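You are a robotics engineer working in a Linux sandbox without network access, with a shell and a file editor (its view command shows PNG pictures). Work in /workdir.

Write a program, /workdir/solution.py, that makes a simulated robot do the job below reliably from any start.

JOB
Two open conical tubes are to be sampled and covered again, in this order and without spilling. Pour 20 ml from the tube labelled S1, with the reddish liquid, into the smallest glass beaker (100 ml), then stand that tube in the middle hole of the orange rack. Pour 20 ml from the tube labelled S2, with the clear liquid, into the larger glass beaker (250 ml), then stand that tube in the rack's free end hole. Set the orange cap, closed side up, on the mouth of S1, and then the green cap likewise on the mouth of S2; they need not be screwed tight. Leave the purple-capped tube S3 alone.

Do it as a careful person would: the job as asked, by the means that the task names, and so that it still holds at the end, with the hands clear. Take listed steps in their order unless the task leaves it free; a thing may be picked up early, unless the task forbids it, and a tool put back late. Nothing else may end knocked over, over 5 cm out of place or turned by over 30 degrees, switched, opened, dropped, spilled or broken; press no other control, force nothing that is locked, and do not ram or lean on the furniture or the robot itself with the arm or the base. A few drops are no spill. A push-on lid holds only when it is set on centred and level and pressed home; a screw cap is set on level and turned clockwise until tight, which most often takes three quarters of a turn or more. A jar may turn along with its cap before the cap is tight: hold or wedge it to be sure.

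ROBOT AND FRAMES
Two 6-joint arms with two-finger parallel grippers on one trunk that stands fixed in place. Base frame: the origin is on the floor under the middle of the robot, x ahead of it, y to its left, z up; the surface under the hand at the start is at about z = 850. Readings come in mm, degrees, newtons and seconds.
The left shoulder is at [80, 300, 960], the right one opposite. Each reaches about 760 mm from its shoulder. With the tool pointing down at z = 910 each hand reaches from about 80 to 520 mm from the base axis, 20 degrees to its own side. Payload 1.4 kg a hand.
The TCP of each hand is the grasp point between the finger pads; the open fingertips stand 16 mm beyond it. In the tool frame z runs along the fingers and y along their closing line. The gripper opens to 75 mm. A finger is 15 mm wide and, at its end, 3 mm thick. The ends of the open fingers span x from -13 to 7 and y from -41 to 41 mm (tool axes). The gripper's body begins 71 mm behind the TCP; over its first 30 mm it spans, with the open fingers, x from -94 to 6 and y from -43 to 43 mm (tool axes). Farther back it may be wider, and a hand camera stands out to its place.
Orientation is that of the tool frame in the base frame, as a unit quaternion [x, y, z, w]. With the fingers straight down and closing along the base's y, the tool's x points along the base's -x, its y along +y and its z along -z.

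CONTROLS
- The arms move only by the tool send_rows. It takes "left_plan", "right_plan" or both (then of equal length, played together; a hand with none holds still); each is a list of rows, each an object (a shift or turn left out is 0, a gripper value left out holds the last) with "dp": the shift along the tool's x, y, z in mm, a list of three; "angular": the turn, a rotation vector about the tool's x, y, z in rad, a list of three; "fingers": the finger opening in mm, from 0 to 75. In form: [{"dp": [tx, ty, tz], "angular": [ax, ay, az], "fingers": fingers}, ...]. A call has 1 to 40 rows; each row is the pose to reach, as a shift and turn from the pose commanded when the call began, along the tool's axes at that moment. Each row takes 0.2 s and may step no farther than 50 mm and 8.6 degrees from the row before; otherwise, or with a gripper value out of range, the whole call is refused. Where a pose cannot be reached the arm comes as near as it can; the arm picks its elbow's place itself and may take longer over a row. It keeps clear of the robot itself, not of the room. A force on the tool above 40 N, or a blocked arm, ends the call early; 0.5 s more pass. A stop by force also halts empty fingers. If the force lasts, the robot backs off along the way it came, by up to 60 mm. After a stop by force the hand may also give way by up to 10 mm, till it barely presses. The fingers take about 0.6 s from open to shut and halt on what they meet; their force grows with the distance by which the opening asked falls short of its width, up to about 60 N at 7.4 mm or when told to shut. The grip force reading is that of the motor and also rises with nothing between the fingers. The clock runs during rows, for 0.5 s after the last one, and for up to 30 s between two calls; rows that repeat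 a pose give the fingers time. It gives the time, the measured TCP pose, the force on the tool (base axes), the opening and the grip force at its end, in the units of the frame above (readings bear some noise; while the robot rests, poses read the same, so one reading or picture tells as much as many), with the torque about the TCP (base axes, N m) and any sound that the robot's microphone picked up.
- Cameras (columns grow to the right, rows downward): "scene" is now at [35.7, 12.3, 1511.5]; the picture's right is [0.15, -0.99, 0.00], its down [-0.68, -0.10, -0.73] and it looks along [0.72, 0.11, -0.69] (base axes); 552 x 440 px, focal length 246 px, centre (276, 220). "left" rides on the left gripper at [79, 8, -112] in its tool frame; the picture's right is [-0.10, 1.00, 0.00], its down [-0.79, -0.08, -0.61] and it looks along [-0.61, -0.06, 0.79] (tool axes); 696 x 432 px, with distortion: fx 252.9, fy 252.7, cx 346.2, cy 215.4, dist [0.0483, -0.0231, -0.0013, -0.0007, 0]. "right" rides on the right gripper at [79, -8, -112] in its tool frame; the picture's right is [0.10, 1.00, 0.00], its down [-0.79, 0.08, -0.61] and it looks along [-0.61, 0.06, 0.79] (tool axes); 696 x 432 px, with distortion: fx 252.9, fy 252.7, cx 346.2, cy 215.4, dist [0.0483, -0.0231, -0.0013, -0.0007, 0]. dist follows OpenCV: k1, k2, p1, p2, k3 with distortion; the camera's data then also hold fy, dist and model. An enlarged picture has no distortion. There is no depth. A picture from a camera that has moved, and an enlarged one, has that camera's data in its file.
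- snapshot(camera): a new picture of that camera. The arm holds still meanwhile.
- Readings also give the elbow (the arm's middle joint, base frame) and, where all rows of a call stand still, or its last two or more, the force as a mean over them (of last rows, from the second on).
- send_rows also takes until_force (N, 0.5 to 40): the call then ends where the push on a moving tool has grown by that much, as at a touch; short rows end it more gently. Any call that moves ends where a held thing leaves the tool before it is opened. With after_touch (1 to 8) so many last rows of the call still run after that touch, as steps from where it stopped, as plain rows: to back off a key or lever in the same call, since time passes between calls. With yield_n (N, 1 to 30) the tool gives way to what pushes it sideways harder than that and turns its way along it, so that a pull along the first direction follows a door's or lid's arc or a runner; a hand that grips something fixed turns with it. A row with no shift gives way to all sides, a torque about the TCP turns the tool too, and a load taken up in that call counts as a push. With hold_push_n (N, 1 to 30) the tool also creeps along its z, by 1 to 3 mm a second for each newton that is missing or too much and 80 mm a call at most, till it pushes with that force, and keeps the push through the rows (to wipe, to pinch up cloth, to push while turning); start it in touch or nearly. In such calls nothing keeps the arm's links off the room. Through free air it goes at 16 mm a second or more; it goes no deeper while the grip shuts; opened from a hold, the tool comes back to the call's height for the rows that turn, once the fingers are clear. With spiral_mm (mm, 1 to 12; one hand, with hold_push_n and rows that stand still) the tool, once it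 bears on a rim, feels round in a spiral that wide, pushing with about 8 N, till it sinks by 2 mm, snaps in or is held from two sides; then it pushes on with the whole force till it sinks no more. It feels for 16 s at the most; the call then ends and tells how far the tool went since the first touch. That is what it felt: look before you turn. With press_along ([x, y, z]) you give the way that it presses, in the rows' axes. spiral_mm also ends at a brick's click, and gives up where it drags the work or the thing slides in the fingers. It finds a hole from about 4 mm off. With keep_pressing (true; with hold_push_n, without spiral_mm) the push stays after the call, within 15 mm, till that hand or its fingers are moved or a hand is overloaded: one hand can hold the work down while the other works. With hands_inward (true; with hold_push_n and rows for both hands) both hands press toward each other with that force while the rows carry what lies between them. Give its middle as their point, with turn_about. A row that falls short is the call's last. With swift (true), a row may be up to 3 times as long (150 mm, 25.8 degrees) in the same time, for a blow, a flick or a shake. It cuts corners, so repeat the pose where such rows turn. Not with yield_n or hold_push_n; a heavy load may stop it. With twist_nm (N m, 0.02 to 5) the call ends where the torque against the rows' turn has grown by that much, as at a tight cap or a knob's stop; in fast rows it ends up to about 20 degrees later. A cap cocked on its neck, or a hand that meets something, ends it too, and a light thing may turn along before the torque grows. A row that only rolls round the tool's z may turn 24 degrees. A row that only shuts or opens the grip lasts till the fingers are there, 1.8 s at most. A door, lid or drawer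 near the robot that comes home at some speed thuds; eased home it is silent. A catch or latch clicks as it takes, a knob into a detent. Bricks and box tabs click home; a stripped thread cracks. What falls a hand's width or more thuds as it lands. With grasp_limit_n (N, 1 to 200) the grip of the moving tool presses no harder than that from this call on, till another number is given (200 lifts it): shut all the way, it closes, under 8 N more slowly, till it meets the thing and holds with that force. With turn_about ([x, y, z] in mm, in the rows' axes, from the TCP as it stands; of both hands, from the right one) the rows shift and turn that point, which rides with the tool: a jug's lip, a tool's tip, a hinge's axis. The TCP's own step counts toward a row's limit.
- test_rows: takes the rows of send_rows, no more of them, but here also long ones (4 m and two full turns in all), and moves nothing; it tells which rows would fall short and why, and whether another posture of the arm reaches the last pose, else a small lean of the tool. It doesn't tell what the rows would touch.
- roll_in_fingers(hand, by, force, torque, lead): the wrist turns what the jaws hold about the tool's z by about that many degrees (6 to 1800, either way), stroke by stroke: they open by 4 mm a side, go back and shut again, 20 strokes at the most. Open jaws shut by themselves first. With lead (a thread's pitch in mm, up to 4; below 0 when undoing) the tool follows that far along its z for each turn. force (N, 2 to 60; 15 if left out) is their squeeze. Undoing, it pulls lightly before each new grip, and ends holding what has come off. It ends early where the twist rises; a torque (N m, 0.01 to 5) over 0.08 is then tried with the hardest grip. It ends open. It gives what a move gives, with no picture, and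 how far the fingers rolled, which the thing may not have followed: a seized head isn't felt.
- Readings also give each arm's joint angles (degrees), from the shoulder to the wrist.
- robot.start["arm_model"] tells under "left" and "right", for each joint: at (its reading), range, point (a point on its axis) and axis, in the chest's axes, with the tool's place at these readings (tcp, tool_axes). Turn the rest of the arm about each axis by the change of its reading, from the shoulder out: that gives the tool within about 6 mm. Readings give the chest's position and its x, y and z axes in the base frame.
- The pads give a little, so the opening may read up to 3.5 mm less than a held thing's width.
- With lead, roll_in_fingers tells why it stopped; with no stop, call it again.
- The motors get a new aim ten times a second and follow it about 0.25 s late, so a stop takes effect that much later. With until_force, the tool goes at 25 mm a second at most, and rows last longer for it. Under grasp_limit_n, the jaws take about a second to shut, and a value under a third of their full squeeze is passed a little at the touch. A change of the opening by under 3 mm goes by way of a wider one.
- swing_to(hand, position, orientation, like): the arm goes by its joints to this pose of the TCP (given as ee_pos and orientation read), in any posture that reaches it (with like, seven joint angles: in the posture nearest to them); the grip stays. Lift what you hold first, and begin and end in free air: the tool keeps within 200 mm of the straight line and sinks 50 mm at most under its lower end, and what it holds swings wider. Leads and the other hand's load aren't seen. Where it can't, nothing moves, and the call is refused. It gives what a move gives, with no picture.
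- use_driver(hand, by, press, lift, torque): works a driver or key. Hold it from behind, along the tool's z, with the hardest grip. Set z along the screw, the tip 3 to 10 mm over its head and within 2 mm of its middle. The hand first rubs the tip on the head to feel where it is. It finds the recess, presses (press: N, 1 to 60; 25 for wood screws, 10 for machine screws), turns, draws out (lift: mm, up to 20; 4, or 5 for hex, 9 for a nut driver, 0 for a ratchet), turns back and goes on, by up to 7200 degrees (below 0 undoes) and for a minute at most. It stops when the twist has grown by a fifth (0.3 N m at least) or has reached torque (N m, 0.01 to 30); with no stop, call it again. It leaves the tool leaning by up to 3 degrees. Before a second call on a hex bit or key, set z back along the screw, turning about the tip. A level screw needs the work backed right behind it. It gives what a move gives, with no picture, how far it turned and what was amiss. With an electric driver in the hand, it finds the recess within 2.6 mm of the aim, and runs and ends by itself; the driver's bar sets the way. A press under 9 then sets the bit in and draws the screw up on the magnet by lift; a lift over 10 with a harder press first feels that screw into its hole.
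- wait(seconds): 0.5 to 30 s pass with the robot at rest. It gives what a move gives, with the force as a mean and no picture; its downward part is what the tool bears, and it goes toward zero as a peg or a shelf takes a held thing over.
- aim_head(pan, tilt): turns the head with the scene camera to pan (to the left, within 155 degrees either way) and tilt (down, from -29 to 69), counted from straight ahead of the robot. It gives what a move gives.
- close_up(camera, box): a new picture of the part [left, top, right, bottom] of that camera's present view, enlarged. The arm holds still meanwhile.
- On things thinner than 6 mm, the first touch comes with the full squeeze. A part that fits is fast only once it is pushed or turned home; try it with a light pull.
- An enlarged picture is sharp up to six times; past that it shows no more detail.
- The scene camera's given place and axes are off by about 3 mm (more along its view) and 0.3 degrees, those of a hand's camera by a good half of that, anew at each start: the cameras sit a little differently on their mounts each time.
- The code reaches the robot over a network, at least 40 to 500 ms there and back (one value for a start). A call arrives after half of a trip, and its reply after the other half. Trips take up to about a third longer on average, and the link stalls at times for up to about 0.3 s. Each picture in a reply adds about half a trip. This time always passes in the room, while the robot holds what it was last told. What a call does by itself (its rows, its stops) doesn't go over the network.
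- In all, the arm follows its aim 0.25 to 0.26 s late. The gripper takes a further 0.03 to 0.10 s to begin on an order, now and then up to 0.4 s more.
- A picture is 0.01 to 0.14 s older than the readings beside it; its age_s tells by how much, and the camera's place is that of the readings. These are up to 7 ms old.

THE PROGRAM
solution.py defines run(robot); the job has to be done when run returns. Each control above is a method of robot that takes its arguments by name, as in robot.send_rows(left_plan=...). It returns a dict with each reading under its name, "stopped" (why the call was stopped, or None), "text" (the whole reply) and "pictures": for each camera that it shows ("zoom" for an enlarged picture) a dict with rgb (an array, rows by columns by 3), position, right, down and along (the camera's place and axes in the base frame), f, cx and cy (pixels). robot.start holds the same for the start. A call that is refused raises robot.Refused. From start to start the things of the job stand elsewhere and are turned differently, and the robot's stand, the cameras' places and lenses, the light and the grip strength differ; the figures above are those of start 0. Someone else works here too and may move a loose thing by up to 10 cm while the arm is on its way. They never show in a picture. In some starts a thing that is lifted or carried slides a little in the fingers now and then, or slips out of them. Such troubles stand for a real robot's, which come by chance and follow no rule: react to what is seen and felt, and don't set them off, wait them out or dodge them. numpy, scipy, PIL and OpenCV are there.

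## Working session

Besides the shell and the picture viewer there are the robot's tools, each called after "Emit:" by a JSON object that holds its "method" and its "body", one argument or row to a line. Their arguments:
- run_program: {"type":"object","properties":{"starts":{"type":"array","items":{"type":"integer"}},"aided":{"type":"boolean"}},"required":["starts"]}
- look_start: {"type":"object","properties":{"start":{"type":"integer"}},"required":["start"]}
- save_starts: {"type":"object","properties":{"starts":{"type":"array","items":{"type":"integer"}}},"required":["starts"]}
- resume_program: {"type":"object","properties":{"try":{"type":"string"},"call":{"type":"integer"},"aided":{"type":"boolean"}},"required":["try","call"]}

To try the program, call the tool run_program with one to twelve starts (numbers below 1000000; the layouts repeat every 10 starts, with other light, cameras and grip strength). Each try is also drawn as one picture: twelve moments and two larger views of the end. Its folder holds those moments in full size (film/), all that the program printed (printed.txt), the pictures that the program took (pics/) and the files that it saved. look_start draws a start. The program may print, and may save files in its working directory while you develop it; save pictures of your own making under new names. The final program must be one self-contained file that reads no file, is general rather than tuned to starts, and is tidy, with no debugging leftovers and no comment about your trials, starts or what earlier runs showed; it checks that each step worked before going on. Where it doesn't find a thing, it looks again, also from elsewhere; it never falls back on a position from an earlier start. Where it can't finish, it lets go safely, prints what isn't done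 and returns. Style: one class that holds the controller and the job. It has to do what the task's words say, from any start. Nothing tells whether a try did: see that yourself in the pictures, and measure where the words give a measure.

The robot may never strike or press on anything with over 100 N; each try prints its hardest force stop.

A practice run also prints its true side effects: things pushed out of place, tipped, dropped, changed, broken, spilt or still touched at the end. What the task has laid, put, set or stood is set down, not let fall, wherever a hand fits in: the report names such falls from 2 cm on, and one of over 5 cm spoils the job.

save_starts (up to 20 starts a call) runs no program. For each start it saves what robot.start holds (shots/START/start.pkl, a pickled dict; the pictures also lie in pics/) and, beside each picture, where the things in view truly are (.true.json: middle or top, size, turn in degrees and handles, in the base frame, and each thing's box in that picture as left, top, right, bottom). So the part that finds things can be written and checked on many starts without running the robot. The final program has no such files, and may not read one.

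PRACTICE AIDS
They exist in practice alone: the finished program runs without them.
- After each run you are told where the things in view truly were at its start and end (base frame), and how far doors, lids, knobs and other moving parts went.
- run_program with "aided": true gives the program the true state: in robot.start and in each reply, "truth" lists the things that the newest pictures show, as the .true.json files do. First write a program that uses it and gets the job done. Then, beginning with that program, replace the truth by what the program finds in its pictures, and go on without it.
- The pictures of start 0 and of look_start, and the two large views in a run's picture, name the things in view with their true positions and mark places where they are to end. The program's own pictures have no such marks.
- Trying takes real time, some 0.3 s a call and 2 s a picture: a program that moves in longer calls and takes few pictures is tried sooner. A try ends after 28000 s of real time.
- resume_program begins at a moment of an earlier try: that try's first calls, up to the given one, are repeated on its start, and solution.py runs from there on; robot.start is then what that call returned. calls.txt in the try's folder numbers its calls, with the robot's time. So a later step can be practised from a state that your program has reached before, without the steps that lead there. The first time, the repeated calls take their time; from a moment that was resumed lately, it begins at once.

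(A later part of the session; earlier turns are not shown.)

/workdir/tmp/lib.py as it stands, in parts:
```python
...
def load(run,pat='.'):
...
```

Emit:
{"method": "run_program", "body": {
  "starts": [80,81,82,83,84,85,86,87,88,89]
}}

```text
start 80: the program ran to its end; ended at 644 s after 418 calls; force stops 0; side effects: none; picture: runs/034_start80/film.png
truly, at the start (base frame, mm): sample tube middle [608.0, -211.0, 906.0], turned -131.0 degrees; beaker middle [658.0, -113.0, 886.0], turned 34.0 degrees; tube rack hole 3 top [430.0, -50.0, 854.0], turned -90.0 degrees; sample tube middle [548.0, 138.0, 906.0], turned -178.0 degrees; beaker middle [541.0, 11.0, 898.0], turned -131.0 degrees; tube rack hole 1 top [430.0, 34.0, 854.0], turned -90.0 degrees; tube cap middle [460.0, 130.0, 856.0], turned -90.0 degrees; tube cap middle [480.0, 200.0, 856.0], turned -90.0 degrees; sample tube middle [430.0, -134.0, 910.0], turned -90.0 degrees; tube cap middle [430.0, -134.0, 964.0], turned -90.0 degrees; tube rack middle [430.0, -50.0, 877.0], turned -90.0 degrees; tip drawer middle [575.0, 450.0, 716.0], slid to 0.0 (shut 0.0, open 380.0); sponge middle [750.0, -290.0, 866.0]; lab cleaner bottle trigger middle [743.0, -395.0, 1030.0], turned to -0.0 degrees (shut 0.0, open 20.0); pipette stand middle [740.0, 450.0, 959.0], turned -90.0 degrees; hand pipette middle [740.0, 450.0, 985.0], turned -90.0 degrees
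truly, at the end (base frame, mm): sample tube middle [434.0, -47.0, 910.0], turned -128.0 degrees; beaker middle [658.0, -113.0, 886.0], turned 34.0 degrees; tube rack hole 3 top [435.0, -49.0, 854.0], turned -91.0 degrees; sample tube middle [435.0, 36.0, 910.0], turned -177.0 degrees; beaker middle [541.0, 11.0, 898.0], turned -130.0 degrees; tube rack hole 1 top [437.0, 35.0, 854.0], turned -91.0 degrees; tube cap middle [434.0, -47.0, 968.0], turned -60.0 degrees; tube cap middle [435.0, 36.0, 968.0], turned -112.0 degrees; tube cap middle [433.0, -133.0, 964.0], turned -91.0 degrees; sample tube middle [433.0, -133.0, 910.0], turned -91.0 degrees; tube rack middle [435.0, -49.0, 877.0], turned -91.0 degrees; lab cleaner bottle trigger middle [743.0, -395.0, 1030.0], turned to -0.0 degrees (shut 0.0, open 20.0); pipette plunger middle [740.0, 450.0, 1096.0], slid to -0.0 (shut 0.0, open 14.0); hand pipette middle [740.0, 450.0, 985.0], turned -90.0 degrees; tip drawer middle [575.0, 450.0, 716.0], slid to 0.0 (shut 0.0, open 380.0); pipette stand middle [740.0, 450.0, 959.0], turned -90.0 degrees
truly, parts that move: tip drawer slides from 0 (shut) to 380 (open) mm: 0 at the start, 0 to 0 on the way, 0 at the end; lab cleaner bottle trigger turns from 0 (shut) to 20 (open) degrees: -0 at the start, -0 to -0 on the way, -0 at the end; dial turns from 0 (shut) to 355 (open) degrees: 0 at the start, 0 to 0 on the way, 0 at the end; pipette plunger slides from 0 (shut) to 14 (open) mm: -0 at the start, -0 to -0 on the way, -0 at the end; heater switch turns from 0 (shut) to 24 (open) degrees: -0 at the start, -0 to -0 on the way, -0 at the end; heater dial turns from 0 (shut) to 140 (open) degrees: 0 at the start, 0 to 0 on the way, 0 at the end; vortex speed dial turns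 from 0 (shut) to 120 (open) degrees: 0 at the start, 0 to 0 on the way, 0 at the end; vortex switch turns from 0 (shut) to 24 (open) degrees: -0 at the start, -0 to -0 on the way, -0 at the end
20.1 ml of S1 are in the small beaker.
TROUBLE the tube slides in the fingers
Once more, since the tube slides in the fingers.
19.9 ml of S2 are in the large beaker.
Both tubes are sampled, in the rack and covered.

start 81: the program ran to its end; ended at 677 s after 427 calls; force stops 0; side effects: none; picture: runs/034_start81/film.png
truly, at the start (base frame, mm): sample tube middle [504.0, -146.0, 906.0], turned -13.0 degrees; beaker middle [588.0, -86.0, 886.0], turned -41.0 degrees; tube rack hole 3 top [430.0, 0.0, 854.0], turned -90.0 degrees; sample tube middle [623.0, 158.0, 906.0], turned 54.0 degrees; beaker middle [555.0, 37.0, 898.0], turned 23.0 degrees; tube rack hole 1 top [430.0, 84.0, 854.0], turned -90.0 degrees; tube cap middle [460.0, 180.0, 856.0], turned -90.0 degrees; tube cap middle [480.0, 250.0, 856.0], turned -90.0 degrees; sample tube middle [430.0, -84.0, 910.0], turned -90.0 degrees; tube cap middle [430.0, -84.0, 964.0], turned -90.0 degrees; tube rack middle [430.0, 0.0, 877.0], turned -90.0 degrees; tip drawer middle [575.0, 500.0, 716.0], slid to 0.0 (shut 0.0, open 380.0); sponge middle [750.0, -240.0, 866.0]; lab cleaner bottle trigger middle [743.0, -345.0, 1030.0], turned to -0.0 degrees (shut 0.0, open 20.0); lab cleaner bottle middle [770.0, -360.0, 962.0], turned -30.0 degrees; pipette stand middle [740.0, 500.0, 959.0], turned -90.0 degrees
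truly, at the end (base frame, mm): sample tube middle [437.0, -1.0, 910.0], turned -70.0 degrees; beaker middle [588.0, -86.0, 886.0], turned -41.0 degrees; tube rack hole 3 top [437.0, -1.0, 854.0], turned -91.0 degrees; sample tube middle [440.0, 82.0, 910.0], turned 48.0 degrees; beaker middle [555.0, 37.0, 898.0], turned 23.0 degrees; tube rack hole 1 top [439.0, 83.0, 854.0], turned -91.0 degrees; tube cap middle [437.0, -1.0, 968.0], turned -58.0 degrees; tube cap middle [440.0, 82.0, 968.0], turned -114.0 degrees; tube cap middle [435.0, -85.0, 964.0], turned -91.0 degrees; sample tube middle [435.0, -85.0, 910.0], turned -91.0 degrees; lab cleaner bottle trigger middle [743.0, -345.0, 1030.0], turned to -0.0 degrees (shut 0.0, open 20.0); tube rack middle [437.0, -1.0, 877.0], turned -91.0 degrees; pipette plunger middle [740.0, 500.0, 1096.0], slid to -0.0 (shut 0.0, open 14.0); hand pipette middle [740.0, 500.0, 985.0], turned -90.0 degrees; tip drawer middle [575.0, 500.0, 716.0], slid to 0.0 (shut 0.0, open 380.0); lab cleaner bottle middle [770.0, -360.0, 962.0], turned -30.0 degrees
truly, parts that move: tip drawer slides from 0 (shut) to 380 (open) mm: 0 at the start, 0 to 0 on the way, 0 at the end; lab cleaner bottle trigger turns from 0 (shut) to 20 (open) degrees: -0 at the start, -0 to -0 on the way, -0 at the end; dial turns from 0 (shut) to 355 (open) degrees: 0 at the start, 0 to 0 on the way, 0 at the end; pipette plunger slides from 0 (shut) to 14 (open) mm: -0 at the start, -0 to -0 on the way, -0 at the end; vortex switch turns from 0 (shut) to 24 (open) degrees: -0 at the start, -0 to -0 on the way, -0 at the end; vortex speed dial turns from 0 (shut) to 120 (open) degrees: 0 at the start, 0 to 0 on the way, 0 at the end; heater switch turns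 from 0 (shut) to 24 (open) degrees: -0 at the start, -0 to -0 on the way, -0 at the end; tube drawer slides from 0 (shut) to 380 (open) mm: 0 at the start, 0 to 0 on the way, 0 at the end
20.2 ml of S1 are in the small beaker.
19.6 ml of S2 are in the large beaker.
Both tubes are sampled, in the rack and covered.

start 82: the program ran to its end; ended at 641 s after 413 calls; force stops 0; side effects: none; picture: runs/034_start82/film.png
truly, at the start (base frame, mm): sample tube middle [599.0, -274.0, 906.0], turned -150.0 degrees; beaker middle [618.0, -115.0, 886.0], turned 157.0 degrees; sample tube middle [463.0, 99.0, 906.0], turned 27.0 degrees; beaker middle [489.0, 10.0, 898.0], turned -69.0 degrees; tube rack hole 1 top [380.0, 34.0, 854.0], turned -90.0 degrees; tube cap middle [410.0, 130.0, 856.0], turned -90.0 degrees; tube cap middle [430.0, 200.0, 856.0], turned -90.0 degrees; sample tube middle [380.0, -134.0, 910.0], turned -90.0 degrees; tube cap middle [380.0, -134.0, 964.0], turned -90.0 degrees; tube rack middle [380.0, -50.0, 877.0], turned -90.0 degrees; tip drawer middle [525.0, 450.0, 716.0], slid to 0.0 (shut 0.0, open 380.0); sponge middle [700.0, -290.0, 866.0]; pipette stand middle [690.0, 450.0, 959.0], turned -90.0 degrees; lab cleaner bottle trigger middle [693.0, -395.0, 1030.0], turned to -0.0 degrees (shut 0.0, open 20.0); hand pipette middle [690.0, 450.0, 985.0], turned -90.0 degrees; lab cleaner bottle middle [720.0, -410.0, 962.0], turned -30.0 degrees
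truly, at the end (base frame, mm): sample tube middle [383.0, -51.0, 910.0], turned -132.0 degrees; beaker middle [618.0, -115.0, 886.0], turned 157.0 degrees; tube rack hole 3 top [383.0, -53.0, 854.0], turned -91.0 degrees; sample tube middle [383.0, 31.0, 910.0], turned 39.0 degrees; beaker middle [489.0, 10.0, 898.0], turned -69.0 degrees; tube rack hole 1 top [384.0, 31.0, 854.0], turned -91.0 degrees; tube cap middle [383.0, -51.0, 968.0], turned -70.0 degrees; tube cap middle [383.0, 31.0, 968.0], turned -114.0 degrees; tube cap middle [381.0, -137.0, 964.0], turned -91.0 degrees; sample tube middle [381.0, -137.0, 910.0], turned -91.0 degrees; tube rack middle [383.0, -53.0, 877.0], turned -91.0 degrees; lab cleaner bottle trigger middle [693.0, -395.0, 1030.0], turned to -0.0 degrees (shut 0.0, open 20.0); pipette plunger middle [690.0, 450.0, 1096.0], slid to -0.0 (shut 0.0, open 14.0); hand pipette middle [690.0, 450.0, 985.0], turned -90.0 degrees; lab cleaner bottle middle [720.0, -410.0, 962.0], turned -30.0 degrees; sponge middle [700.0, -290.0, 866.0]
truly, parts that move: tip drawer slides from 0 (shut) to 380 (open) mm: 0 at the start, 0 to 0 on the way, 0 at the end; lab cleaner bottle trigger turns from 0 (shut) to 20 (open) degrees: -0 at the start, -0 to -0 on the way, -0 at the end; dial turns from 0 (shut) to 355 (open) degrees: 0 at the start, 0 to 0 on the way, 0 at the end; pipette plunger slides from 0 (shut) to 14 (open) mm: -0 at the start, -0 to -0 on the way, -0 at the end; balance switch turns from 0 (shut) to 24 (open) degrees: -0 at the start, -0 to -0 on the way, -0 at the end; heater switch turns from 0 (shut) to 24 (open) degrees: -0 at the start, -0 to -0 on the way, -0 at the end; heater dial turns from 0 (shut) to 140 (open) degrees: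 0 at the start, 0 to 0 on the way, 0 at the end
20.1 ml of S1 are in the small beaker.
20.1 ml of S2 are in the large beaker.
Both tubes are sampled, in the rack and covered.

start 83: the program ran to its end; ended at 819 s after 391 calls; force stops 0; side effects: none; picture: runs/034_start83/film.png
truly, at the start (base frame, mm): sample tube middle [509.0, -277.0, 906.0], turned 148.0 degrees; beaker middle [666.0, -135.0, 886.0], turned 155.0 degrees; tube rack hole 3 top [430.0, -50.0, 854.0], turned -90.0 degrees; sample tube middle [594.0, 124.0, 906.0], turned 96.0 degrees; beaker middle [563.0, 28.0, 898.0], turned 140.0 degrees; tube rack hole 1 top [430.0, 34.0, 854.0], turned -90.0 degrees; tube cap middle [460.0, 130.0, 856.0], turned -90.0 degrees; tube cap middle [480.0, 200.0, 856.0], turned -90.0 degrees; sample tube middle [430.0, -134.0, 910.0], turned -90.0 degrees; tube cap middle [430.0, -134.0, 964.0], turned -90.0 degrees; tube rack middle [430.0, -50.0, 877.0], turned -90.0 degrees; tip drawer middle [575.0, 450.0, 716.0], slid to 0.0 (shut 0.0, open 380.0); pipette stand middle [740.0, 450.0, 959.0], turned -90.0 degrees; hand pipette middle [740.0, 450.0, 985.0], turned -90.0 degrees; tube drawer middle [571.0, 450.0, 539.0], slid to 0.0 (shut 0.0, open 380.0); sponge middle [750.0, -290.0, 866.0]
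truly, at the end (base frame, mm): sample tube middle [435.0, -50.0, 910.0], turned 160.0 degrees; beaker middle [666.0, -135.0, 886.0], turned 155.0 degrees; tube rack hole 3 top [433.0, -51.0, 854.0], turned -91.0 degrees; sample tube middle [435.0, 33.0, 910.0], turned 117.0 degrees; beaker middle [563.0, 28.0, 898.0], turned 140.0 degrees; tube rack hole 1 top [435.0, 33.0, 854.0], turned -91.0 degrees; tube cap middle [435.0, -50.0, 968.0], turned -65.0 degrees; tube cap middle [435.0, 33.0, 968.0], turned -115.0 degrees; tube cap middle [432.0, -135.0, 964.0], turned -91.0 degrees; sample tube middle [432.0, -135.0, 910.0], turned -91.0 degrees; tube rack middle [433.0, -51.0, 877.0], turned -91.0 degrees; lab cleaner bottle trigger middle [743.0, -395.0, 1030.0], turned to -0.0 degrees (shut 0.0, open 20.0); pipette plunger middle [740.0, 450.0, 1096.0], slid to -0.0 (shut 0.0, open 14.0); hand pipette middle [740.0, 450.0, 985.0], turned -90.0 degrees; tip drawer middle [575.0, 450.0, 716.0], slid to 0.0 (shut 0.0, open 380.0); pipette stand middle [740.0, 450.0, 959.0], turned -90.0 degrees
truly, parts that move: tip drawer slides from 0 (shut) to 380 (open) mm: 0 at the start, 0 to 0 on the way, 0 at the end; tube drawer slides from 0 (shut) to 380 (open) mm: 0 at the start, 0 to 0 on the way, 0 at the end; lab cleaner bottle trigger turns from 0 (shut) to 20 (open) degrees: -0 at the start, -0 to -0 on the way, -0 at the end; pipette plunger slides from 0 (shut) to 14 (open) mm: -0 at the start, -0 to -0 on the way, -0 at the end; dial turns from 0 (shut) to 355 (open) degrees: 0 at the start, 0 to 0 on the way, 0 at the end; heater switch turns from 0 (shut) to 24 (open) degrees: -0 at the start, -0 to -0 on the way, -0 at the end; heater dial turns from 0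 (shut) to 140 (open) degrees: 0 at the start, 0 to 0 on the way, 0 at the end; vortex speed dial turns from 0 (shut) to 120 (open) degrees: 0 at the start, 0 to 0 on the way, 0 at the end
19.7 ml of S1 are in the small beaker.
19.0 ml of S2 are in the large beaker.
Both tubes are sampled, in the rack and covered.

start 84: the program ran to its end; ended at 468 s after 217 calls; force stops 0; side effects: sample is still touched; picture: runs/034_start84/film.png
truly, at the start (base frame, mm): sample tube middle [563.0, -251.0, 906.0], turned -30.0 degrees; beaker middle [461.0, -235.0, 886.0], turned 64.0 degrees; tube rack hole 3 top [380.0, -50.0, 854.0], turned -90.0 degrees; sample tube middle [496.0, 83.0, 906.0], turned -119.0 degrees; beaker middle [542.0, -28.0, 898.0], turned -7.0 degrees; tube rack hole 1 top [380.0, 34.0, 854.0], turned -90.0 degrees; tube cap middle [410.0, 130.0, 856.0], turned -90.0 degrees; tube cap middle [430.0, 200.0, 856.0], turned -90.0 degrees; sample tube middle [380.0, -134.0, 910.0], turned -90.0 degrees; tube cap middle [380.0, -134.0, 964.0], turned -90.0 degrees; tube rack middle [380.0, -50.0, 877.0], turned -90.0 degrees; tip drawer middle [525.0, 450.0, 716.0], slid to 0.0 (shut 0.0, open 380.0); pipette stand middle [690.0, 450.0, 959.0], turned -90.0 degrees; hand pipette middle [690.0, 450.0, 985.0], turned -90.0 degrees; pipette plunger middle [690.0, 450.0, 1096.0], slid to -0.0 (shut 0.0, open 14.0); sponge middle [700.0, -290.0, 866.0]
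truly, at the end (base frame, mm): sample tube middle [382.0, -50.0, 910.0], turned -11.0 degrees; beaker middle [461.0, -235.0, 886.0], turned 64.0 degrees; tube rack hole 3 top [381.0, -50.0, 854.0], turned -90.0 degrees; sample tube middle [579.0, 20.0, 970.0], turned 158.0 degrees; beaker middle [542.0, -28.0, 898.0], turned -7.0 degrees; tube rack hole 1 top [381.0, 34.0, 854.0], turned -90.0 degrees; tube cap middle [410.0, 130.0, 856.0], turned -90.0 degrees; tube cap middle [430.0, 200.0, 856.0], turned -90.0 degrees; tube rack middle [381.0, -50.0, 877.0], turned -90.0 degrees; tube cap middle [381.0, -134.0, 964.0], turned -90.0 degrees; sample tube middle [381.0, -134.0, 910.0], turned -90.0 degrees; dial middle [730.0, -180.0, 898.0], turned to 0.0 degrees (shut 0.0, open 355.0); kitchen timer middle [730.0, -180.0, 867.0], turned -90.0 degrees; vortex speed dial middle [900.0, 0.0, 887.0], turned to 0.0 degrees (shut 0.0, open 120.0); heater switch middle [877.0, -114.0, 884.0], turned to -0.0 degrees (shut 0.0, open 24.0); lab cleaner bottle trigger middle [693.0, -395.0, 1030.0], turned to -0.0 degrees (shut 0.0, open 20.0)
truly, parts that move: tip drawer slides from 0 (shut) to 380 (open) mm: 0 at the start, 0 to 0 on the way, 0 at the end; pipette plunger slides from 0 (shut) to 14 (open) mm: -0 at the start, -0 to -0 on the way, -0 at the end; lab cleaner bottle trigger turns from 0 (shut) to 20 (open) degrees: -0 at the start, -0 to -0 on the way, -0 at the end; dial turns from 0 (shut) to 355 (open) degrees: 0 at the start, 0 to 0 on the way, 0 at the end; vortex speed dial turns from 0 (shut) to 120 (open) degrees: 0 at the start, 0 to 0 on the way, 0 at the end; heater switch turns from 0 (shut) to 24 (open) degrees: -0 at the start, -0 to -0 on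 the way, -0 at the end
19.5 ml of S1 are in the small beaker.
TROUBLE a pose is out of the left arm's reach
The left hand stays where it is: a pose is out of the left arm's reach.
Stopped: row 1 steps farther than a row can; nothing moved. Not done: pour 20 ml from S2 into the large beaker; stand S2 in the free end hole; set the orange cap on S1; set the green cap on S2; make sure that S1 has stayed covered.

start 85: the program ran to its end; ended at 707 s after 413 calls; force stops 0; side effects: none; picture: runs/034_start85/film.png
truly, at the start (base frame, mm): sample tube middle [488.0, -225.0, 906.0], turned 49.0 degrees; beaker middle [651.0, -93.0, 886.0], turned 39.0 degrees; tube rack hole 3 top [430.0, 50.0, 854.0], turned -90.0 degrees; sample tube middle [642.0, 151.0, 906.0], turned -173.0 degrees; beaker middle [546.0, 86.0, 898.0], turned 39.0 degrees; tube rack hole 1 top [430.0, 134.0, 854.0], turned -90.0 degrees; tube cap middle [460.0, 230.0, 856.0], turned -90.0 degrees; tube cap middle [480.0, 300.0, 856.0], turned -90.0 degrees; tube rack middle [430.0, 50.0, 877.0], turned -90.0 degrees; sample tube middle [430.0, -34.0, 910.0], turned -90.0 degrees; tube cap middle [430.0, -34.0, 964.0], turned -90.0 degrees; tip drawer middle [575.0, 550.0, 716.0], slid to 0.0 (shut 0.0, open 380.0); pipette stand middle [740.0, 550.0, 959.0], turned -90.0 degrees; hand pipette middle [740.0, 550.0, 985.0], turned -90.0 degrees
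truly, at the end (base frame, mm): sample tube middle [432.0, 48.0, 910.0], turned 59.0 degrees; beaker middle [651.0, -93.0, 886.0], turned 39.0 degrees; tube rack hole 3 top [434.0, 48.0, 854.0], turned -91.0 degrees; sample tube middle [434.0, 134.0, 910.0], turned -129.0 degrees; beaker middle [546.0, 86.0, 898.0], turned 39.0 degrees; tube rack hole 1 top [435.0, 132.0, 854.0], turned -91.0 degrees; tube cap middle [432.0, 48.0, 968.0], turned -62.0 degrees; tube cap middle [434.0, 134.0, 968.0], turned -115.0 degrees; tube cap middle [433.0, -36.0, 964.0], turned -91.0 degrees; sample tube middle [433.0, -36.0, 910.0], turned -91.0 degrees; tube rack middle [434.0, 48.0, 877.0], turned -91.0 degrees; lab cleaner bottle trigger middle [743.0, -295.0, 1030.0], turned to -0.0 degrees (shut 0.0, open 20.0); lab cleaner bottle middle [770.0, -310.0, 962.0], turned -30.0 degrees
truly, parts that move: tip drawer slides from 0 (shut) to 380 (open) mm: 0 at the start, 0 to 0 on the way, 0 at the end; lab cleaner bottle trigger turns from 0 (shut) to 20 (open) degrees: -0 at the start, -0 to -0 on the way, -0 at the end; dial turns from 0 (shut) to 355 (open) degrees: 0 at the start, 0 to 0 on the way, 0 at the end; pipette plunger slides from 0 (shut) to 14 (open) mm: -0 at the start, -0 to -0 on the way, -0 at the end; heater dial turns from 0 (shut) to 140 (open) degrees: 0 at the start, 0 to 0 on the way, 0 at the end; vortex switch turns from 0 (shut) to 24 (open) degrees: -0 at the start, -0 to -0 on the way, -0 at the end; vortex speed dial turns from 0 (shut) to 120 (open) degrees: 0 at the start, 0 to 0 on the way, 0 at the end; heater switch turns from 0 (shut) to 24 (open) degrees: -0 at the start, -0 to -0 on the way, -0 at the end
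19.1 ml of S1 are in the small beaker.
20.9 ml of S2 are in the large beaker.
Both tubes are sampled, in the rack and covered.

start 86: the program ran to its end; ended at 616 s after 404 calls; force stops 0; side effects: none; picture: runs/034_start86/film.png
truly, at the start (base frame, mm): sample tube middle [483.0, -123.0, 906.0], turned -26.0 degrees; beaker middle [631.0, -116.0, 886.0], turned -65.0 degrees; tube rack hole 3 top [430.0, 50.0, 854.0], turned -90.0 degrees; sample tube middle [530.0, 113.0, 906.0], turned 170.0 degrees; beaker middle [658.0, 185.0, 898.0], turned 34.0 degrees; tube rack hole 1 top [430.0, 134.0, 854.0], turned -90.0 degrees; tube cap middle [460.0, 230.0, 856.0], turned -90.0 degrees; tube cap middle [480.0, 300.0, 856.0], turned -90.0 degrees; tube rack middle [430.0, 50.0, 877.0], turned -90.0 degrees; sample tube middle [430.0, -34.0, 910.0], turned -90.0 degrees; tube cap middle [430.0, -34.0, 964.0], turned -90.0 degrees; tip drawer middle [575.0, 550.0, 716.0], slid to 0.0 (shut 0.0, open 380.0); sponge middle [750.0, -190.0, 866.0]; lab cleaner bottle trigger middle [743.0, -295.0, 1030.0], turned to -0.0 degrees (shut 0.0, open 20.0); lab cleaner bottle middle [770.0, -310.0, 962.0], turned -30.0 degrees; pipette stand middle [740.0, 550.0, 959.0], turned -90.0 degrees
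truly, at the end (base frame, mm): sample tube middle [435.0, 52.0, 910.0], turned -30.0 degrees; beaker middle [631.0, -116.0, 886.0], turned -65.0 degrees; tube rack hole 3 top [435.0, 50.0, 854.0], turned -91.0 degrees; sample tube middle [437.0, 134.0, 910.0], turned -171.0 degrees; beaker middle [658.0, 185.0, 898.0], turned 34.0 degrees; tube rack hole 1 top [437.0, 134.0, 854.0], turned -91.0 degrees; tube cap middle [435.0, 52.0, 968.0], turned -57.0 degrees; tube cap middle [437.0, 134.0, 968.0], turned -114.0 degrees; tube cap middle [433.0, -34.0, 964.0], turned -91.0 degrees; sample tube middle [433.0, -34.0, 910.0], turned -91.0 degrees; tube rack middle [435.0, 50.0, 877.0], turned -91.0 degrees; lab cleaner bottle trigger middle [743.0, -295.0, 1030.0], turned to -0.0 degrees (shut 0.0, open 20.0); pipette plunger middle [740.0, 550.0, 1096.0], slid to -0.0 (shut 0.0, open 14.0); hand pipette middle [740.0, 550.0, 985.0], turned -90.0 degrees; lab cleaner bottle middle [770.0, -310.0, 962.0], turned -30.0 degrees
truly, parts that move: tip drawer slides from 0 (shut) to 380 (open) mm: 0 at the start, 0 to 0 on the way, 0 at the end; lab cleaner bottle trigger turns from 0 (shut) to 20 (open) degrees: -0 at the start, -0 to -0 on the way, -0 at the end; dial turns from 0 (shut) to 355 (open) degrees: 0 at the start, 0 to 0 on the way, 0 at the end; pipette plunger slides from 0 (shut) to 14 (open) mm: -0 at the start, -0 to -0 on the way, -0 at the end; heater switch turns from 0 (shut) to 24 (open) degrees: -0 at the start, -0 to -0 on the way, -0 at the end; vortex switch turns from 0 (shut) to 24 (open) degrees: -0 at the start, -0 to -0 on the way, -0 at the end; vortex speed dial turns from 0 (shut) to 120 (open) degrees: 0 at the start, 0 to 0 on the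 way, 0 at the end; tube drawer slides from 0 (shut) to 380 (open) mm: 0 at the start, 0 to 0 on the way, 0 at the end
20.3 ml of S1 are in the small beaker.
19.3 ml of S2 are in the large beaker.
Both tubes are sampled, in the rack and covered.

start 87: the program ran to its end; ended at 681 s after 365 calls; force stops 0; side effects: none; picture: runs/034_start87/film.png
truly, at the start (base frame, mm): sample tube middle [531.0, -212.0, 906.0], turned 173.0 degrees; beaker middle [589.0, -108.0, 886.0], turned -177.0 degrees; tube rack hole 3 top [430.0, 0.0, 854.0], turned -90.0 degrees; sample tube middle [541.0, 204.0, 906.0], turned -24.0 degrees; beaker middle [651.0, 91.0, 898.0], turned -77.0 degrees; tube rack hole 1 top [430.0, 84.0, 854.0], turned -90.0 degrees; tube cap middle [460.0, 180.0, 856.0], turned -90.0 degrees; tube cap middle [480.0, 250.0, 856.0], turned -90.0 degrees; sample tube middle [430.0, -84.0, 910.0], turned -90.0 degrees; tube cap middle [430.0, -84.0, 964.0], turned -90.0 degrees; tube rack middle [430.0, 0.0, 877.0], turned -90.0 degrees; tip drawer middle [575.0, 500.0, 716.0], slid to 0.0 (shut 0.0, open 380.0); sponge middle [750.0, -240.0, 866.0]; lab cleaner bottle trigger middle [743.0, -345.0, 1030.0], turned to -0.0 degrees (shut 0.0, open 20.0); lab cleaner bottle middle [770.0, -360.0, 962.0], turned -30.0 degrees; pipette stand middle [740.0, 500.0, 959.0], turned -90.0 degrees
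truly, at the end (base frame, mm): sample tube middle [436.0, 0.0, 910.0], turned -176.0 degrees; beaker middle [589.0, -108.0, 886.0], turned -177.0 degrees; tube rack hole 3 top [437.0, -1.0, 854.0], turned -91.0 degrees; sample tube middle [439.0, 83.0, 910.0], turned -44.0 degrees; beaker middle [651.0, 91.0, 898.0], turned -77.0 degrees; tube rack hole 1 top [438.0, 83.0, 854.0], turned -91.0 degrees; tube cap middle [436.0, 0.0, 968.0], turned -59.0 degrees; tube cap middle [439.0, 83.0, 968.0], turned -114.0 degrees; tube cap middle [434.0, -85.0, 964.0], turned -91.0 degrees; sample tube middle [434.0, -85.0, 910.0], turned -91.0 degrees; tube rack middle [437.0, -1.0, 877.0], turned -91.0 degrees; lab cleaner bottle trigger middle [743.0, -345.0, 1030.0], turned to -0.0 degrees (shut 0.0, open 20.0); pipette plunger middle [740.0, 500.0, 1096.0], slid to -0.0 (shut 0.0, open 14.0); hand pipette middle [740.0, 500.0, 985.0], turned -90.0 degrees; tip drawer middle [575.0, 500.0, 716.0], slid to 0.0 (shut 0.0, open 380.0); lab cleaner bottle middle [770.0, -360.0, 962.0], turned -30.0 degrees
truly, parts that move: tip drawer slides from 0 (shut) to 380 (open) mm: 0 at the start, 0 to 0 on the way, 0 at the end; lab cleaner bottle trigger turns from 0 (shut) to 20 (open) degrees: -0 at the start, -0 to -0 on the way, -0 at the end; dial turns from 0 (shut) to 355 (open) degrees: 0 at the start, 0 to 0 on the way, 0 at the end; pipette plunger slides from 0 (shut) to 14 (open) mm: -0 at the start, -0 to -0 on the way, -0 at the end; heater switch turns from 0 (shut) to 24 (open) degrees: -0 at the start, -0 to -0 on the way, -0 at the end; vortex speed dial turns from 0 (shut) to 120 (open) degrees: 0 at the start, 0 to 0 on the way, 0 at the end; tube drawer slides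 from 0 (shut) to 380 (open) mm: 0 at the start, 0 to 0 on the way, 0 at the end
20.1 ml of S1 are in the small beaker.
19.0 ml of S2 are in the large beaker.
Both tubes are sampled, in the rack and covered.

start 88: the program ran to its end; ended at 629 s after 381 calls; force stops 0; side effects: none; picture: runs/034_start88/film.png
truly, at the start (base frame, mm): sample tube middle [606.0, -105.0, 906.0], turned -58.0 degrees; beaker middle [518.0, -110.0, 886.0], turned 108.0 degrees; tube rack hole 3 top [430.0, 50.0, 854.0], turned -90.0 degrees; sample tube middle [545.0, 182.0, 906.0], turned 98.0 degrees; beaker middle [537.0, 71.0, 898.0], turned 24.0 degrees; tube rack hole 1 top [430.0, 134.0, 854.0], turned -90.0 degrees; tube cap middle [460.0, 230.0, 856.0], turned -90.0 degrees; tube cap middle [480.0, 300.0, 856.0], turned -90.0 degrees; tube rack middle [430.0, 50.0, 877.0], turned -90.0 degrees; sample tube middle [430.0, -34.0, 910.0], turned -90.0 degrees; tube cap middle [430.0, -34.0, 964.0], turned -90.0 degrees; tip drawer middle [575.0, 550.0, 716.0], slid to 0.0 (shut 0.0, open 380.0); sponge middle [750.0, -190.0, 866.0]; lab cleaner bottle trigger middle [743.0, -295.0, 1030.0], turned to -0.0 degrees (shut 0.0, open 20.0); lab cleaner bottle middle [770.0, -310.0, 962.0], turned -30.0 degrees; pipette stand middle [740.0, 550.0, 959.0], turned -90.0 degrees
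truly, at the end (base frame, mm): sample tube middle [436.0, 50.0, 910.0], turned -58.0 degrees; beaker middle [518.0, -110.0, 886.0], turned 108.0 degrees; tube rack hole 3 top [436.0, 49.0, 854.0], turned -92.0 degrees; sample tube middle [438.0, 134.0, 910.0], turned 87.0 degrees; beaker middle [528.0, -1.0, 898.0], turned 24.0 degrees; tube rack hole 1 top [439.0, 133.0, 854.0], turned -92.0 degrees; tube cap middle [436.0, 50.0, 968.0], turned -55.0 degrees; tube cap middle [438.0, 134.0, 968.0], turned -112.0 degrees; tube cap middle [433.0, -35.0, 964.0], turned -92.0 degrees; sample tube middle [433.0, -35.0, 910.0], turned -92.0 degrees; tube rack middle [436.0, 49.0, 877.0], turned -92.0 degrees; lab cleaner bottle trigger middle [743.0, -295.0, 1030.0], turned to -0.0 degrees (shut 0.0, open 20.0); pipette plunger middle [740.0, 550.0, 1096.0], slid to -0.0 (shut 0.0, open 14.0); hand pipette middle [740.0, 550.0, 985.0], turned -90.0 degrees; lab cleaner bottle middle [770.0, -310.0, 962.0], turned -30.0 degrees
truly, parts that move: tip drawer slides from 0 (shut) to 380 (open) mm: 0 at the start, 0 to 0 on the way, 0 at the end; lab cleaner bottle trigger turns from 0 (shut) to 20 (open) degrees: -0 at the start, -0 to -0 on the way, -0 at the end; dial turns from 0 (shut) to 355 (open) degrees: 0 at the start, 0 to 0 on the way, 0 at the end; pipette plunger slides from 0 (shut) to 14 (open) mm: -0 at the start, -0 to -0 on the way, -0 at the end; vortex speed dial turns from 0 (shut) to 120 (open) degrees: 0 at the start, 0 to 0 on the way, 0 at the end; vortex switch turns from 0 (shut) to 24 (open) degrees: -0 at the start, -0 to -0 on the way, -0 at the end; heater switch turns from 0 (shut) to 24 (open) degrees: -0 at the start, -0 to -0 on the way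, -0 at the end; heater dial turns from 0 (shut) to 140 (open) degrees: 0 at the start, 0 to 0 on the way, 0 at the end
19.9 ml of S1 are in the small beaker.
19.8 ml of S2 are in the large beaker.
Both tubes are sampled, in the rack and covered.

start 89: the program ran to its end; ended at 901 s after 485 calls; force stops 0; side effects: none; picture: runs/034_start89/film.png
truly, at the start (base frame, mm): sample tube middle [525.0, -283.0, 906.0], turned 69.0 degrees; beaker middle [481.0, -207.0, 886.0], turned -80.0 degrees; tube rack hole 3 top [430.0, 0.0, 854.0], turned -90.0 degrees; sample tube middle [636.0, 156.0, 906.0], turned 80.0 degrees; beaker middle [588.0, 59.0, 898.0], turned 151.0 degrees; tube rack hole 1 top [430.0, 84.0, 854.0], turned -90.0 degrees; tube cap middle [460.0, 180.0, 856.0], turned -90.0 degrees; tube cap middle [480.0, 250.0, 856.0], turned -90.0 degrees; tube rack middle [430.0, 0.0, 877.0], turned -90.0 degrees; tip drawer middle [575.0, 500.0, 716.0], slid to 0.0 (shut 0.0, open 380.0); sample tube middle [430.0, -84.0, 910.0], turned -90.0 degrees; tube cap middle [430.0, -84.0, 964.0], turned -90.0 degrees; pipette stand middle [740.0, 500.0, 959.0], turned -90.0 degrees; hand pipette middle [740.0, 500.0, 985.0], turned -90.0 degrees; tube drawer middle [571.0, 500.0, 539.0], slid to 0.0 (shut 0.0, open 380.0); pipette plunger middle [740.0, 500.0, 1096.0], slid to -0.0 (shut 0.0, open 14.0)
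truly, at the end (base frame, mm): sample tube middle [434.0, 0.0, 910.0], turned -56.0 degrees; beaker middle [481.0, -207.0, 886.0], turned -80.0 degrees; tube rack hole 3 top [433.0, -1.0, 854.0], turned -91.0 degrees; sample tube middle [437.0, 82.0, 910.0], turned 81.0 degrees; beaker middle [588.0, 59.0, 898.0], turned 151.0 degrees; tube rack hole 1 top [435.0, 83.0, 854.0], turned -91.0 degrees; tube cap middle [434.0, 0.0, 968.0], turned -58.0 degrees; tube cap middle [437.0, 82.0, 968.0], turned -113.0 degrees; tube cap middle [431.0, -85.0, 964.0], turned -91.0 degrees; sample tube middle [431.0, -85.0, 910.0], turned -91.0 degrees; lab cleaner bottle trigger middle [743.0, -345.0, 1030.0], turned to -0.0 degrees (shut 0.0, open 20.0); tube rack middle [433.0, -1.0, 877.0], turned -91.0 degrees; pipette plunger middle [740.0, 500.0, 1096.0], slid to -0.0 (shut 0.0, open 14.0); hand pipette middle [740.0, 500.0, 985.0], turned -90.0 degrees; tip drawer middle [575.0, 500.0, 716.0], slid to 0.0 (shut 0.0, open 380.0); lab cleaner bottle middle [770.0, -360.0, 962.0], turned -30.0 degrees
truly, parts that move: tip drawer slides from 0 (shut) to 380 (open) mm: 0 at the start, 0 to 0 on the way, 0 at the end; tube drawer slides from 0 (shut) to 380 (open) mm: 0 at the start, 0 to 0 on the way, 0 at the end; pipette plunger slides from 0 (shut) to 14 (open) mm: -0 at the start, -0 to -0 on the way, -0 at the end; lab cleaner bottle trigger turns from 0 (shut) to 20 (open) degrees: -0 at the start, -0 to -0 on the way, -0 at the end; dial turns from 0 (shut) to 355 (open) degrees: 0 at the start, 0 to 0 on the way, 0 at the end; vortex switch turns from 0 (shut) to 24 (open) degrees: -0 at the start, -0 to -0 on the way, -0 at the end; vortex speed dial turns from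 0 (shut) to 120 (open) degrees: 0 at the start, 0 to 0 on the way, 0 at the end; heater switch turns from 0 (shut) to 24 (open) degrees: -0 at the start, -0 to -0 on the way, -0 at the end
TROUBLE the tube slides in the fingers
Once more, since the tube slides in the fingers.
TROUBLE the tube slides in the fingers
Once more, since the tube slides in the fingers.
20.3 ml of S1 are in the small beaker.
18.9 ml of S2 are in the large beaker.
Both tubes are sampled, in the rack and covered.
```

```bash
cd /workdir; cut -c1-170 runs/034_start84/log.txt | tail -30; tail -8 runs/034_start84/calls.txt | cut -c1-300; python3 - <<'EOF'
import pickle,numpy as np
np.set_printoptions(precision=1,suppress=True,linewidth=170)
M=pickle.load(open('/workdir/runs/034_start84/moves.pkl','rb'))
for m in M[-7:]:
    print(m['call'],m['tag'],m['hand'],len(m['aims']),'q',m['q'],'aim0',m['aims'][0],'aimN',m['aims'][-1],m['tool'][:3,3],m['force'])
print(M[-1]['aims']); print(M[-1]['errors'])
EOF
```

```text
125 LEVEL [40, 48] 66.9 0.54 67.0 66.8
149 pour plan 15 [ 453.5 -231.4  958.5] 10 48
177 POUR 81.4 portion 14.0 reached 81.3
186 87 HOLD 0.83 [ 1.6  1.1  1.1 -4.9] swing 0.78
186 LEVEL [87, 89] 44.0 0.58 43.9 44.0
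203 pour plan 12 [ 449.8 -222.6  958.5] 11 -48
211 104 spot r small beaker 0.47 d [ 4.6 -8.9]
229 POUR 83.0 portion 5.3 reached 83.1
239 111 HOLD 0.84 [ 1.6  1.3  1.1 -4.9] swing 0.80
239 LEVEL [111, 113] 31.3 0.58 31.1 31.4
255   124 S1 0.66 d [-1.1 -0.2  0.8 -0.1  0.7] lean 8.3 miss [-1.4  0.4 30.2]
264   131 S1 0.65 d [-0.6  0.1  0.3  0.3 -0.1] lean 8.1 miss [-1.5 -0.9  5.9]
279 LOWER True 1.7 [-0.8, -0.4, 2.4]
297 144 find_rack (156, 0.81) [ 1.   0.3 -0.   0.  -0.  -0.1]
315 INSPECT S1 True [ 1.4  0.2 -2.1] 1.3
315 pick plan S2 [491.8  87.4 850. ] 22 left 70
328 161 spot l S2 0.78 d [-3.9 -1.7]
335 164 spot l S2 0.72 d [-0.4 -1.2 -1.3]
347 169 take left S2 True 27.7 51.9
357 171 HOLD 0.76 [-2.3 -0.4 -2.   0.5] swing 0.80
357 LEVEL [157, 161] 75.5 0.69 75.5 75.2
362 pour plan 15 [536.5 -23.8 983.5] -34 -48
397 POUR 79.3 portion 14.0 reached 79.0
407 192 HOLD 0.77 [-2.8 -0.4 -2.   0.4] swing 0.78
407 LEVEL [192, 194] 53.2 0.68 53.3 53.2
435 POUR 81.4 portion 5.4 reached 81.2
446 206 HOLD 0.76 [-2.7 -0.4 -1.9  0.3] swing 0.79
446 LEVEL [206, 208] 46.7 0.68 46.9 46.6
466 TROUBLE a pose is out of the left arm's reach
468 calls 217
209 445.6 s send_rows
210 446.0 s close_up
211 450.5 s send_rows
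212 454.8 s send_rows
213 455.3 s close_up
214 459.1 s send_rows
215 466.0 s send_rows
216 467.9 s send_rows
209 persist/dispense/check_hold/move/follow/play left 8 q [-12.5   3.2  86.2  60.9  93.6   3.8] aim0 [-3.1 16.5 72.8 78.  89.1 -3.8] aimN [-12.4   2.6  86.4  60.4  94.    4.3] [ 400.7  215.9 1066.3] [3.7, 0.4, 1.7]
211 persist/dispense/lean_over/move/follow/play left 14 q [-30.5  15.2  88.8  18.2  92.6  -0.8] aim0 [-13.1   2.6  86.8  59.1  94.    3.4] aimN [-30.6  15.4  89.   16.9  92.6  -0.5] [ 488.8   27.6 1066.4] [-5.7, 4.0, -3.5]
212 persist/dispense/lean_over/tip/follow/play left 16 q [-32.2  43.9  55.6  43.7  90.9  68. ] aim0 [-30.7  16.6  85.5  22.5  92.6   2.9] aimN [-32.4  44.1  56.4  42.2  90.6  68.3] [563.6  15.2 979.5] [-1.9, 0.9, 0.3]
214 persist/dispense/pour/tip/follow/play left 13 q [-32.9  40.   68.5  28.3  90.3  98. ] aim0 [-32.5  44.1  56.7  41.6  90.4  71. ] aimN [-33.1  38.8  68.8  27.7  90.1  98.3] [579.7  -0.1 985.8] [3.8, -1.9, -0.4]
215 persist/dispense/pour/follow/play left 30 q [-32.   44.1  56.3  42.5  91.3  71.2] aim0 [-33.1  38.6  69.   28.6  90.1  98.5] aimN [-31.9  44.2  55.9  42.6  91.1  70.7] [566.3  12.7 977.2] [-2.9, 1.6, -1.5]
216 persist/dispense/pour/tip/follow/play left 16 q [-32.   44.1  56.3  42.5  91.3  71.2] aim0 [-31.7  42.1  55.4  44.5  90.6  62.2] aimN [-30.1  13.9  89.8  16.9  93.   -1. ] [566.3  12.7 977.2] [-2.9, 1.6, -1.5]
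217 give_up/park/move/follow/play right 2 q [-12.7 -16.9 101.8  56.4  81.4 -10.3] aim0 [-12.4 -17.2 102.   56.   81.6 -10.2] aimN [-12.4 -17.2 102.   56.   81.6 -10.2] [ 345.1 -340.8 1065.9] [3.2, -1.8, 3.1]
[[-12.4 -17.2 102.   56.   81.6 -10.2]
 [-12.4 -17.2 102.   56.   81.6 -10.2]]
[ 0.1 -0.7  0.3  4.9  1.7 -0.1 12.9  8.1 -4.9  3.7 -1.6 -5.1 -0.2  0.1  0.2]
```

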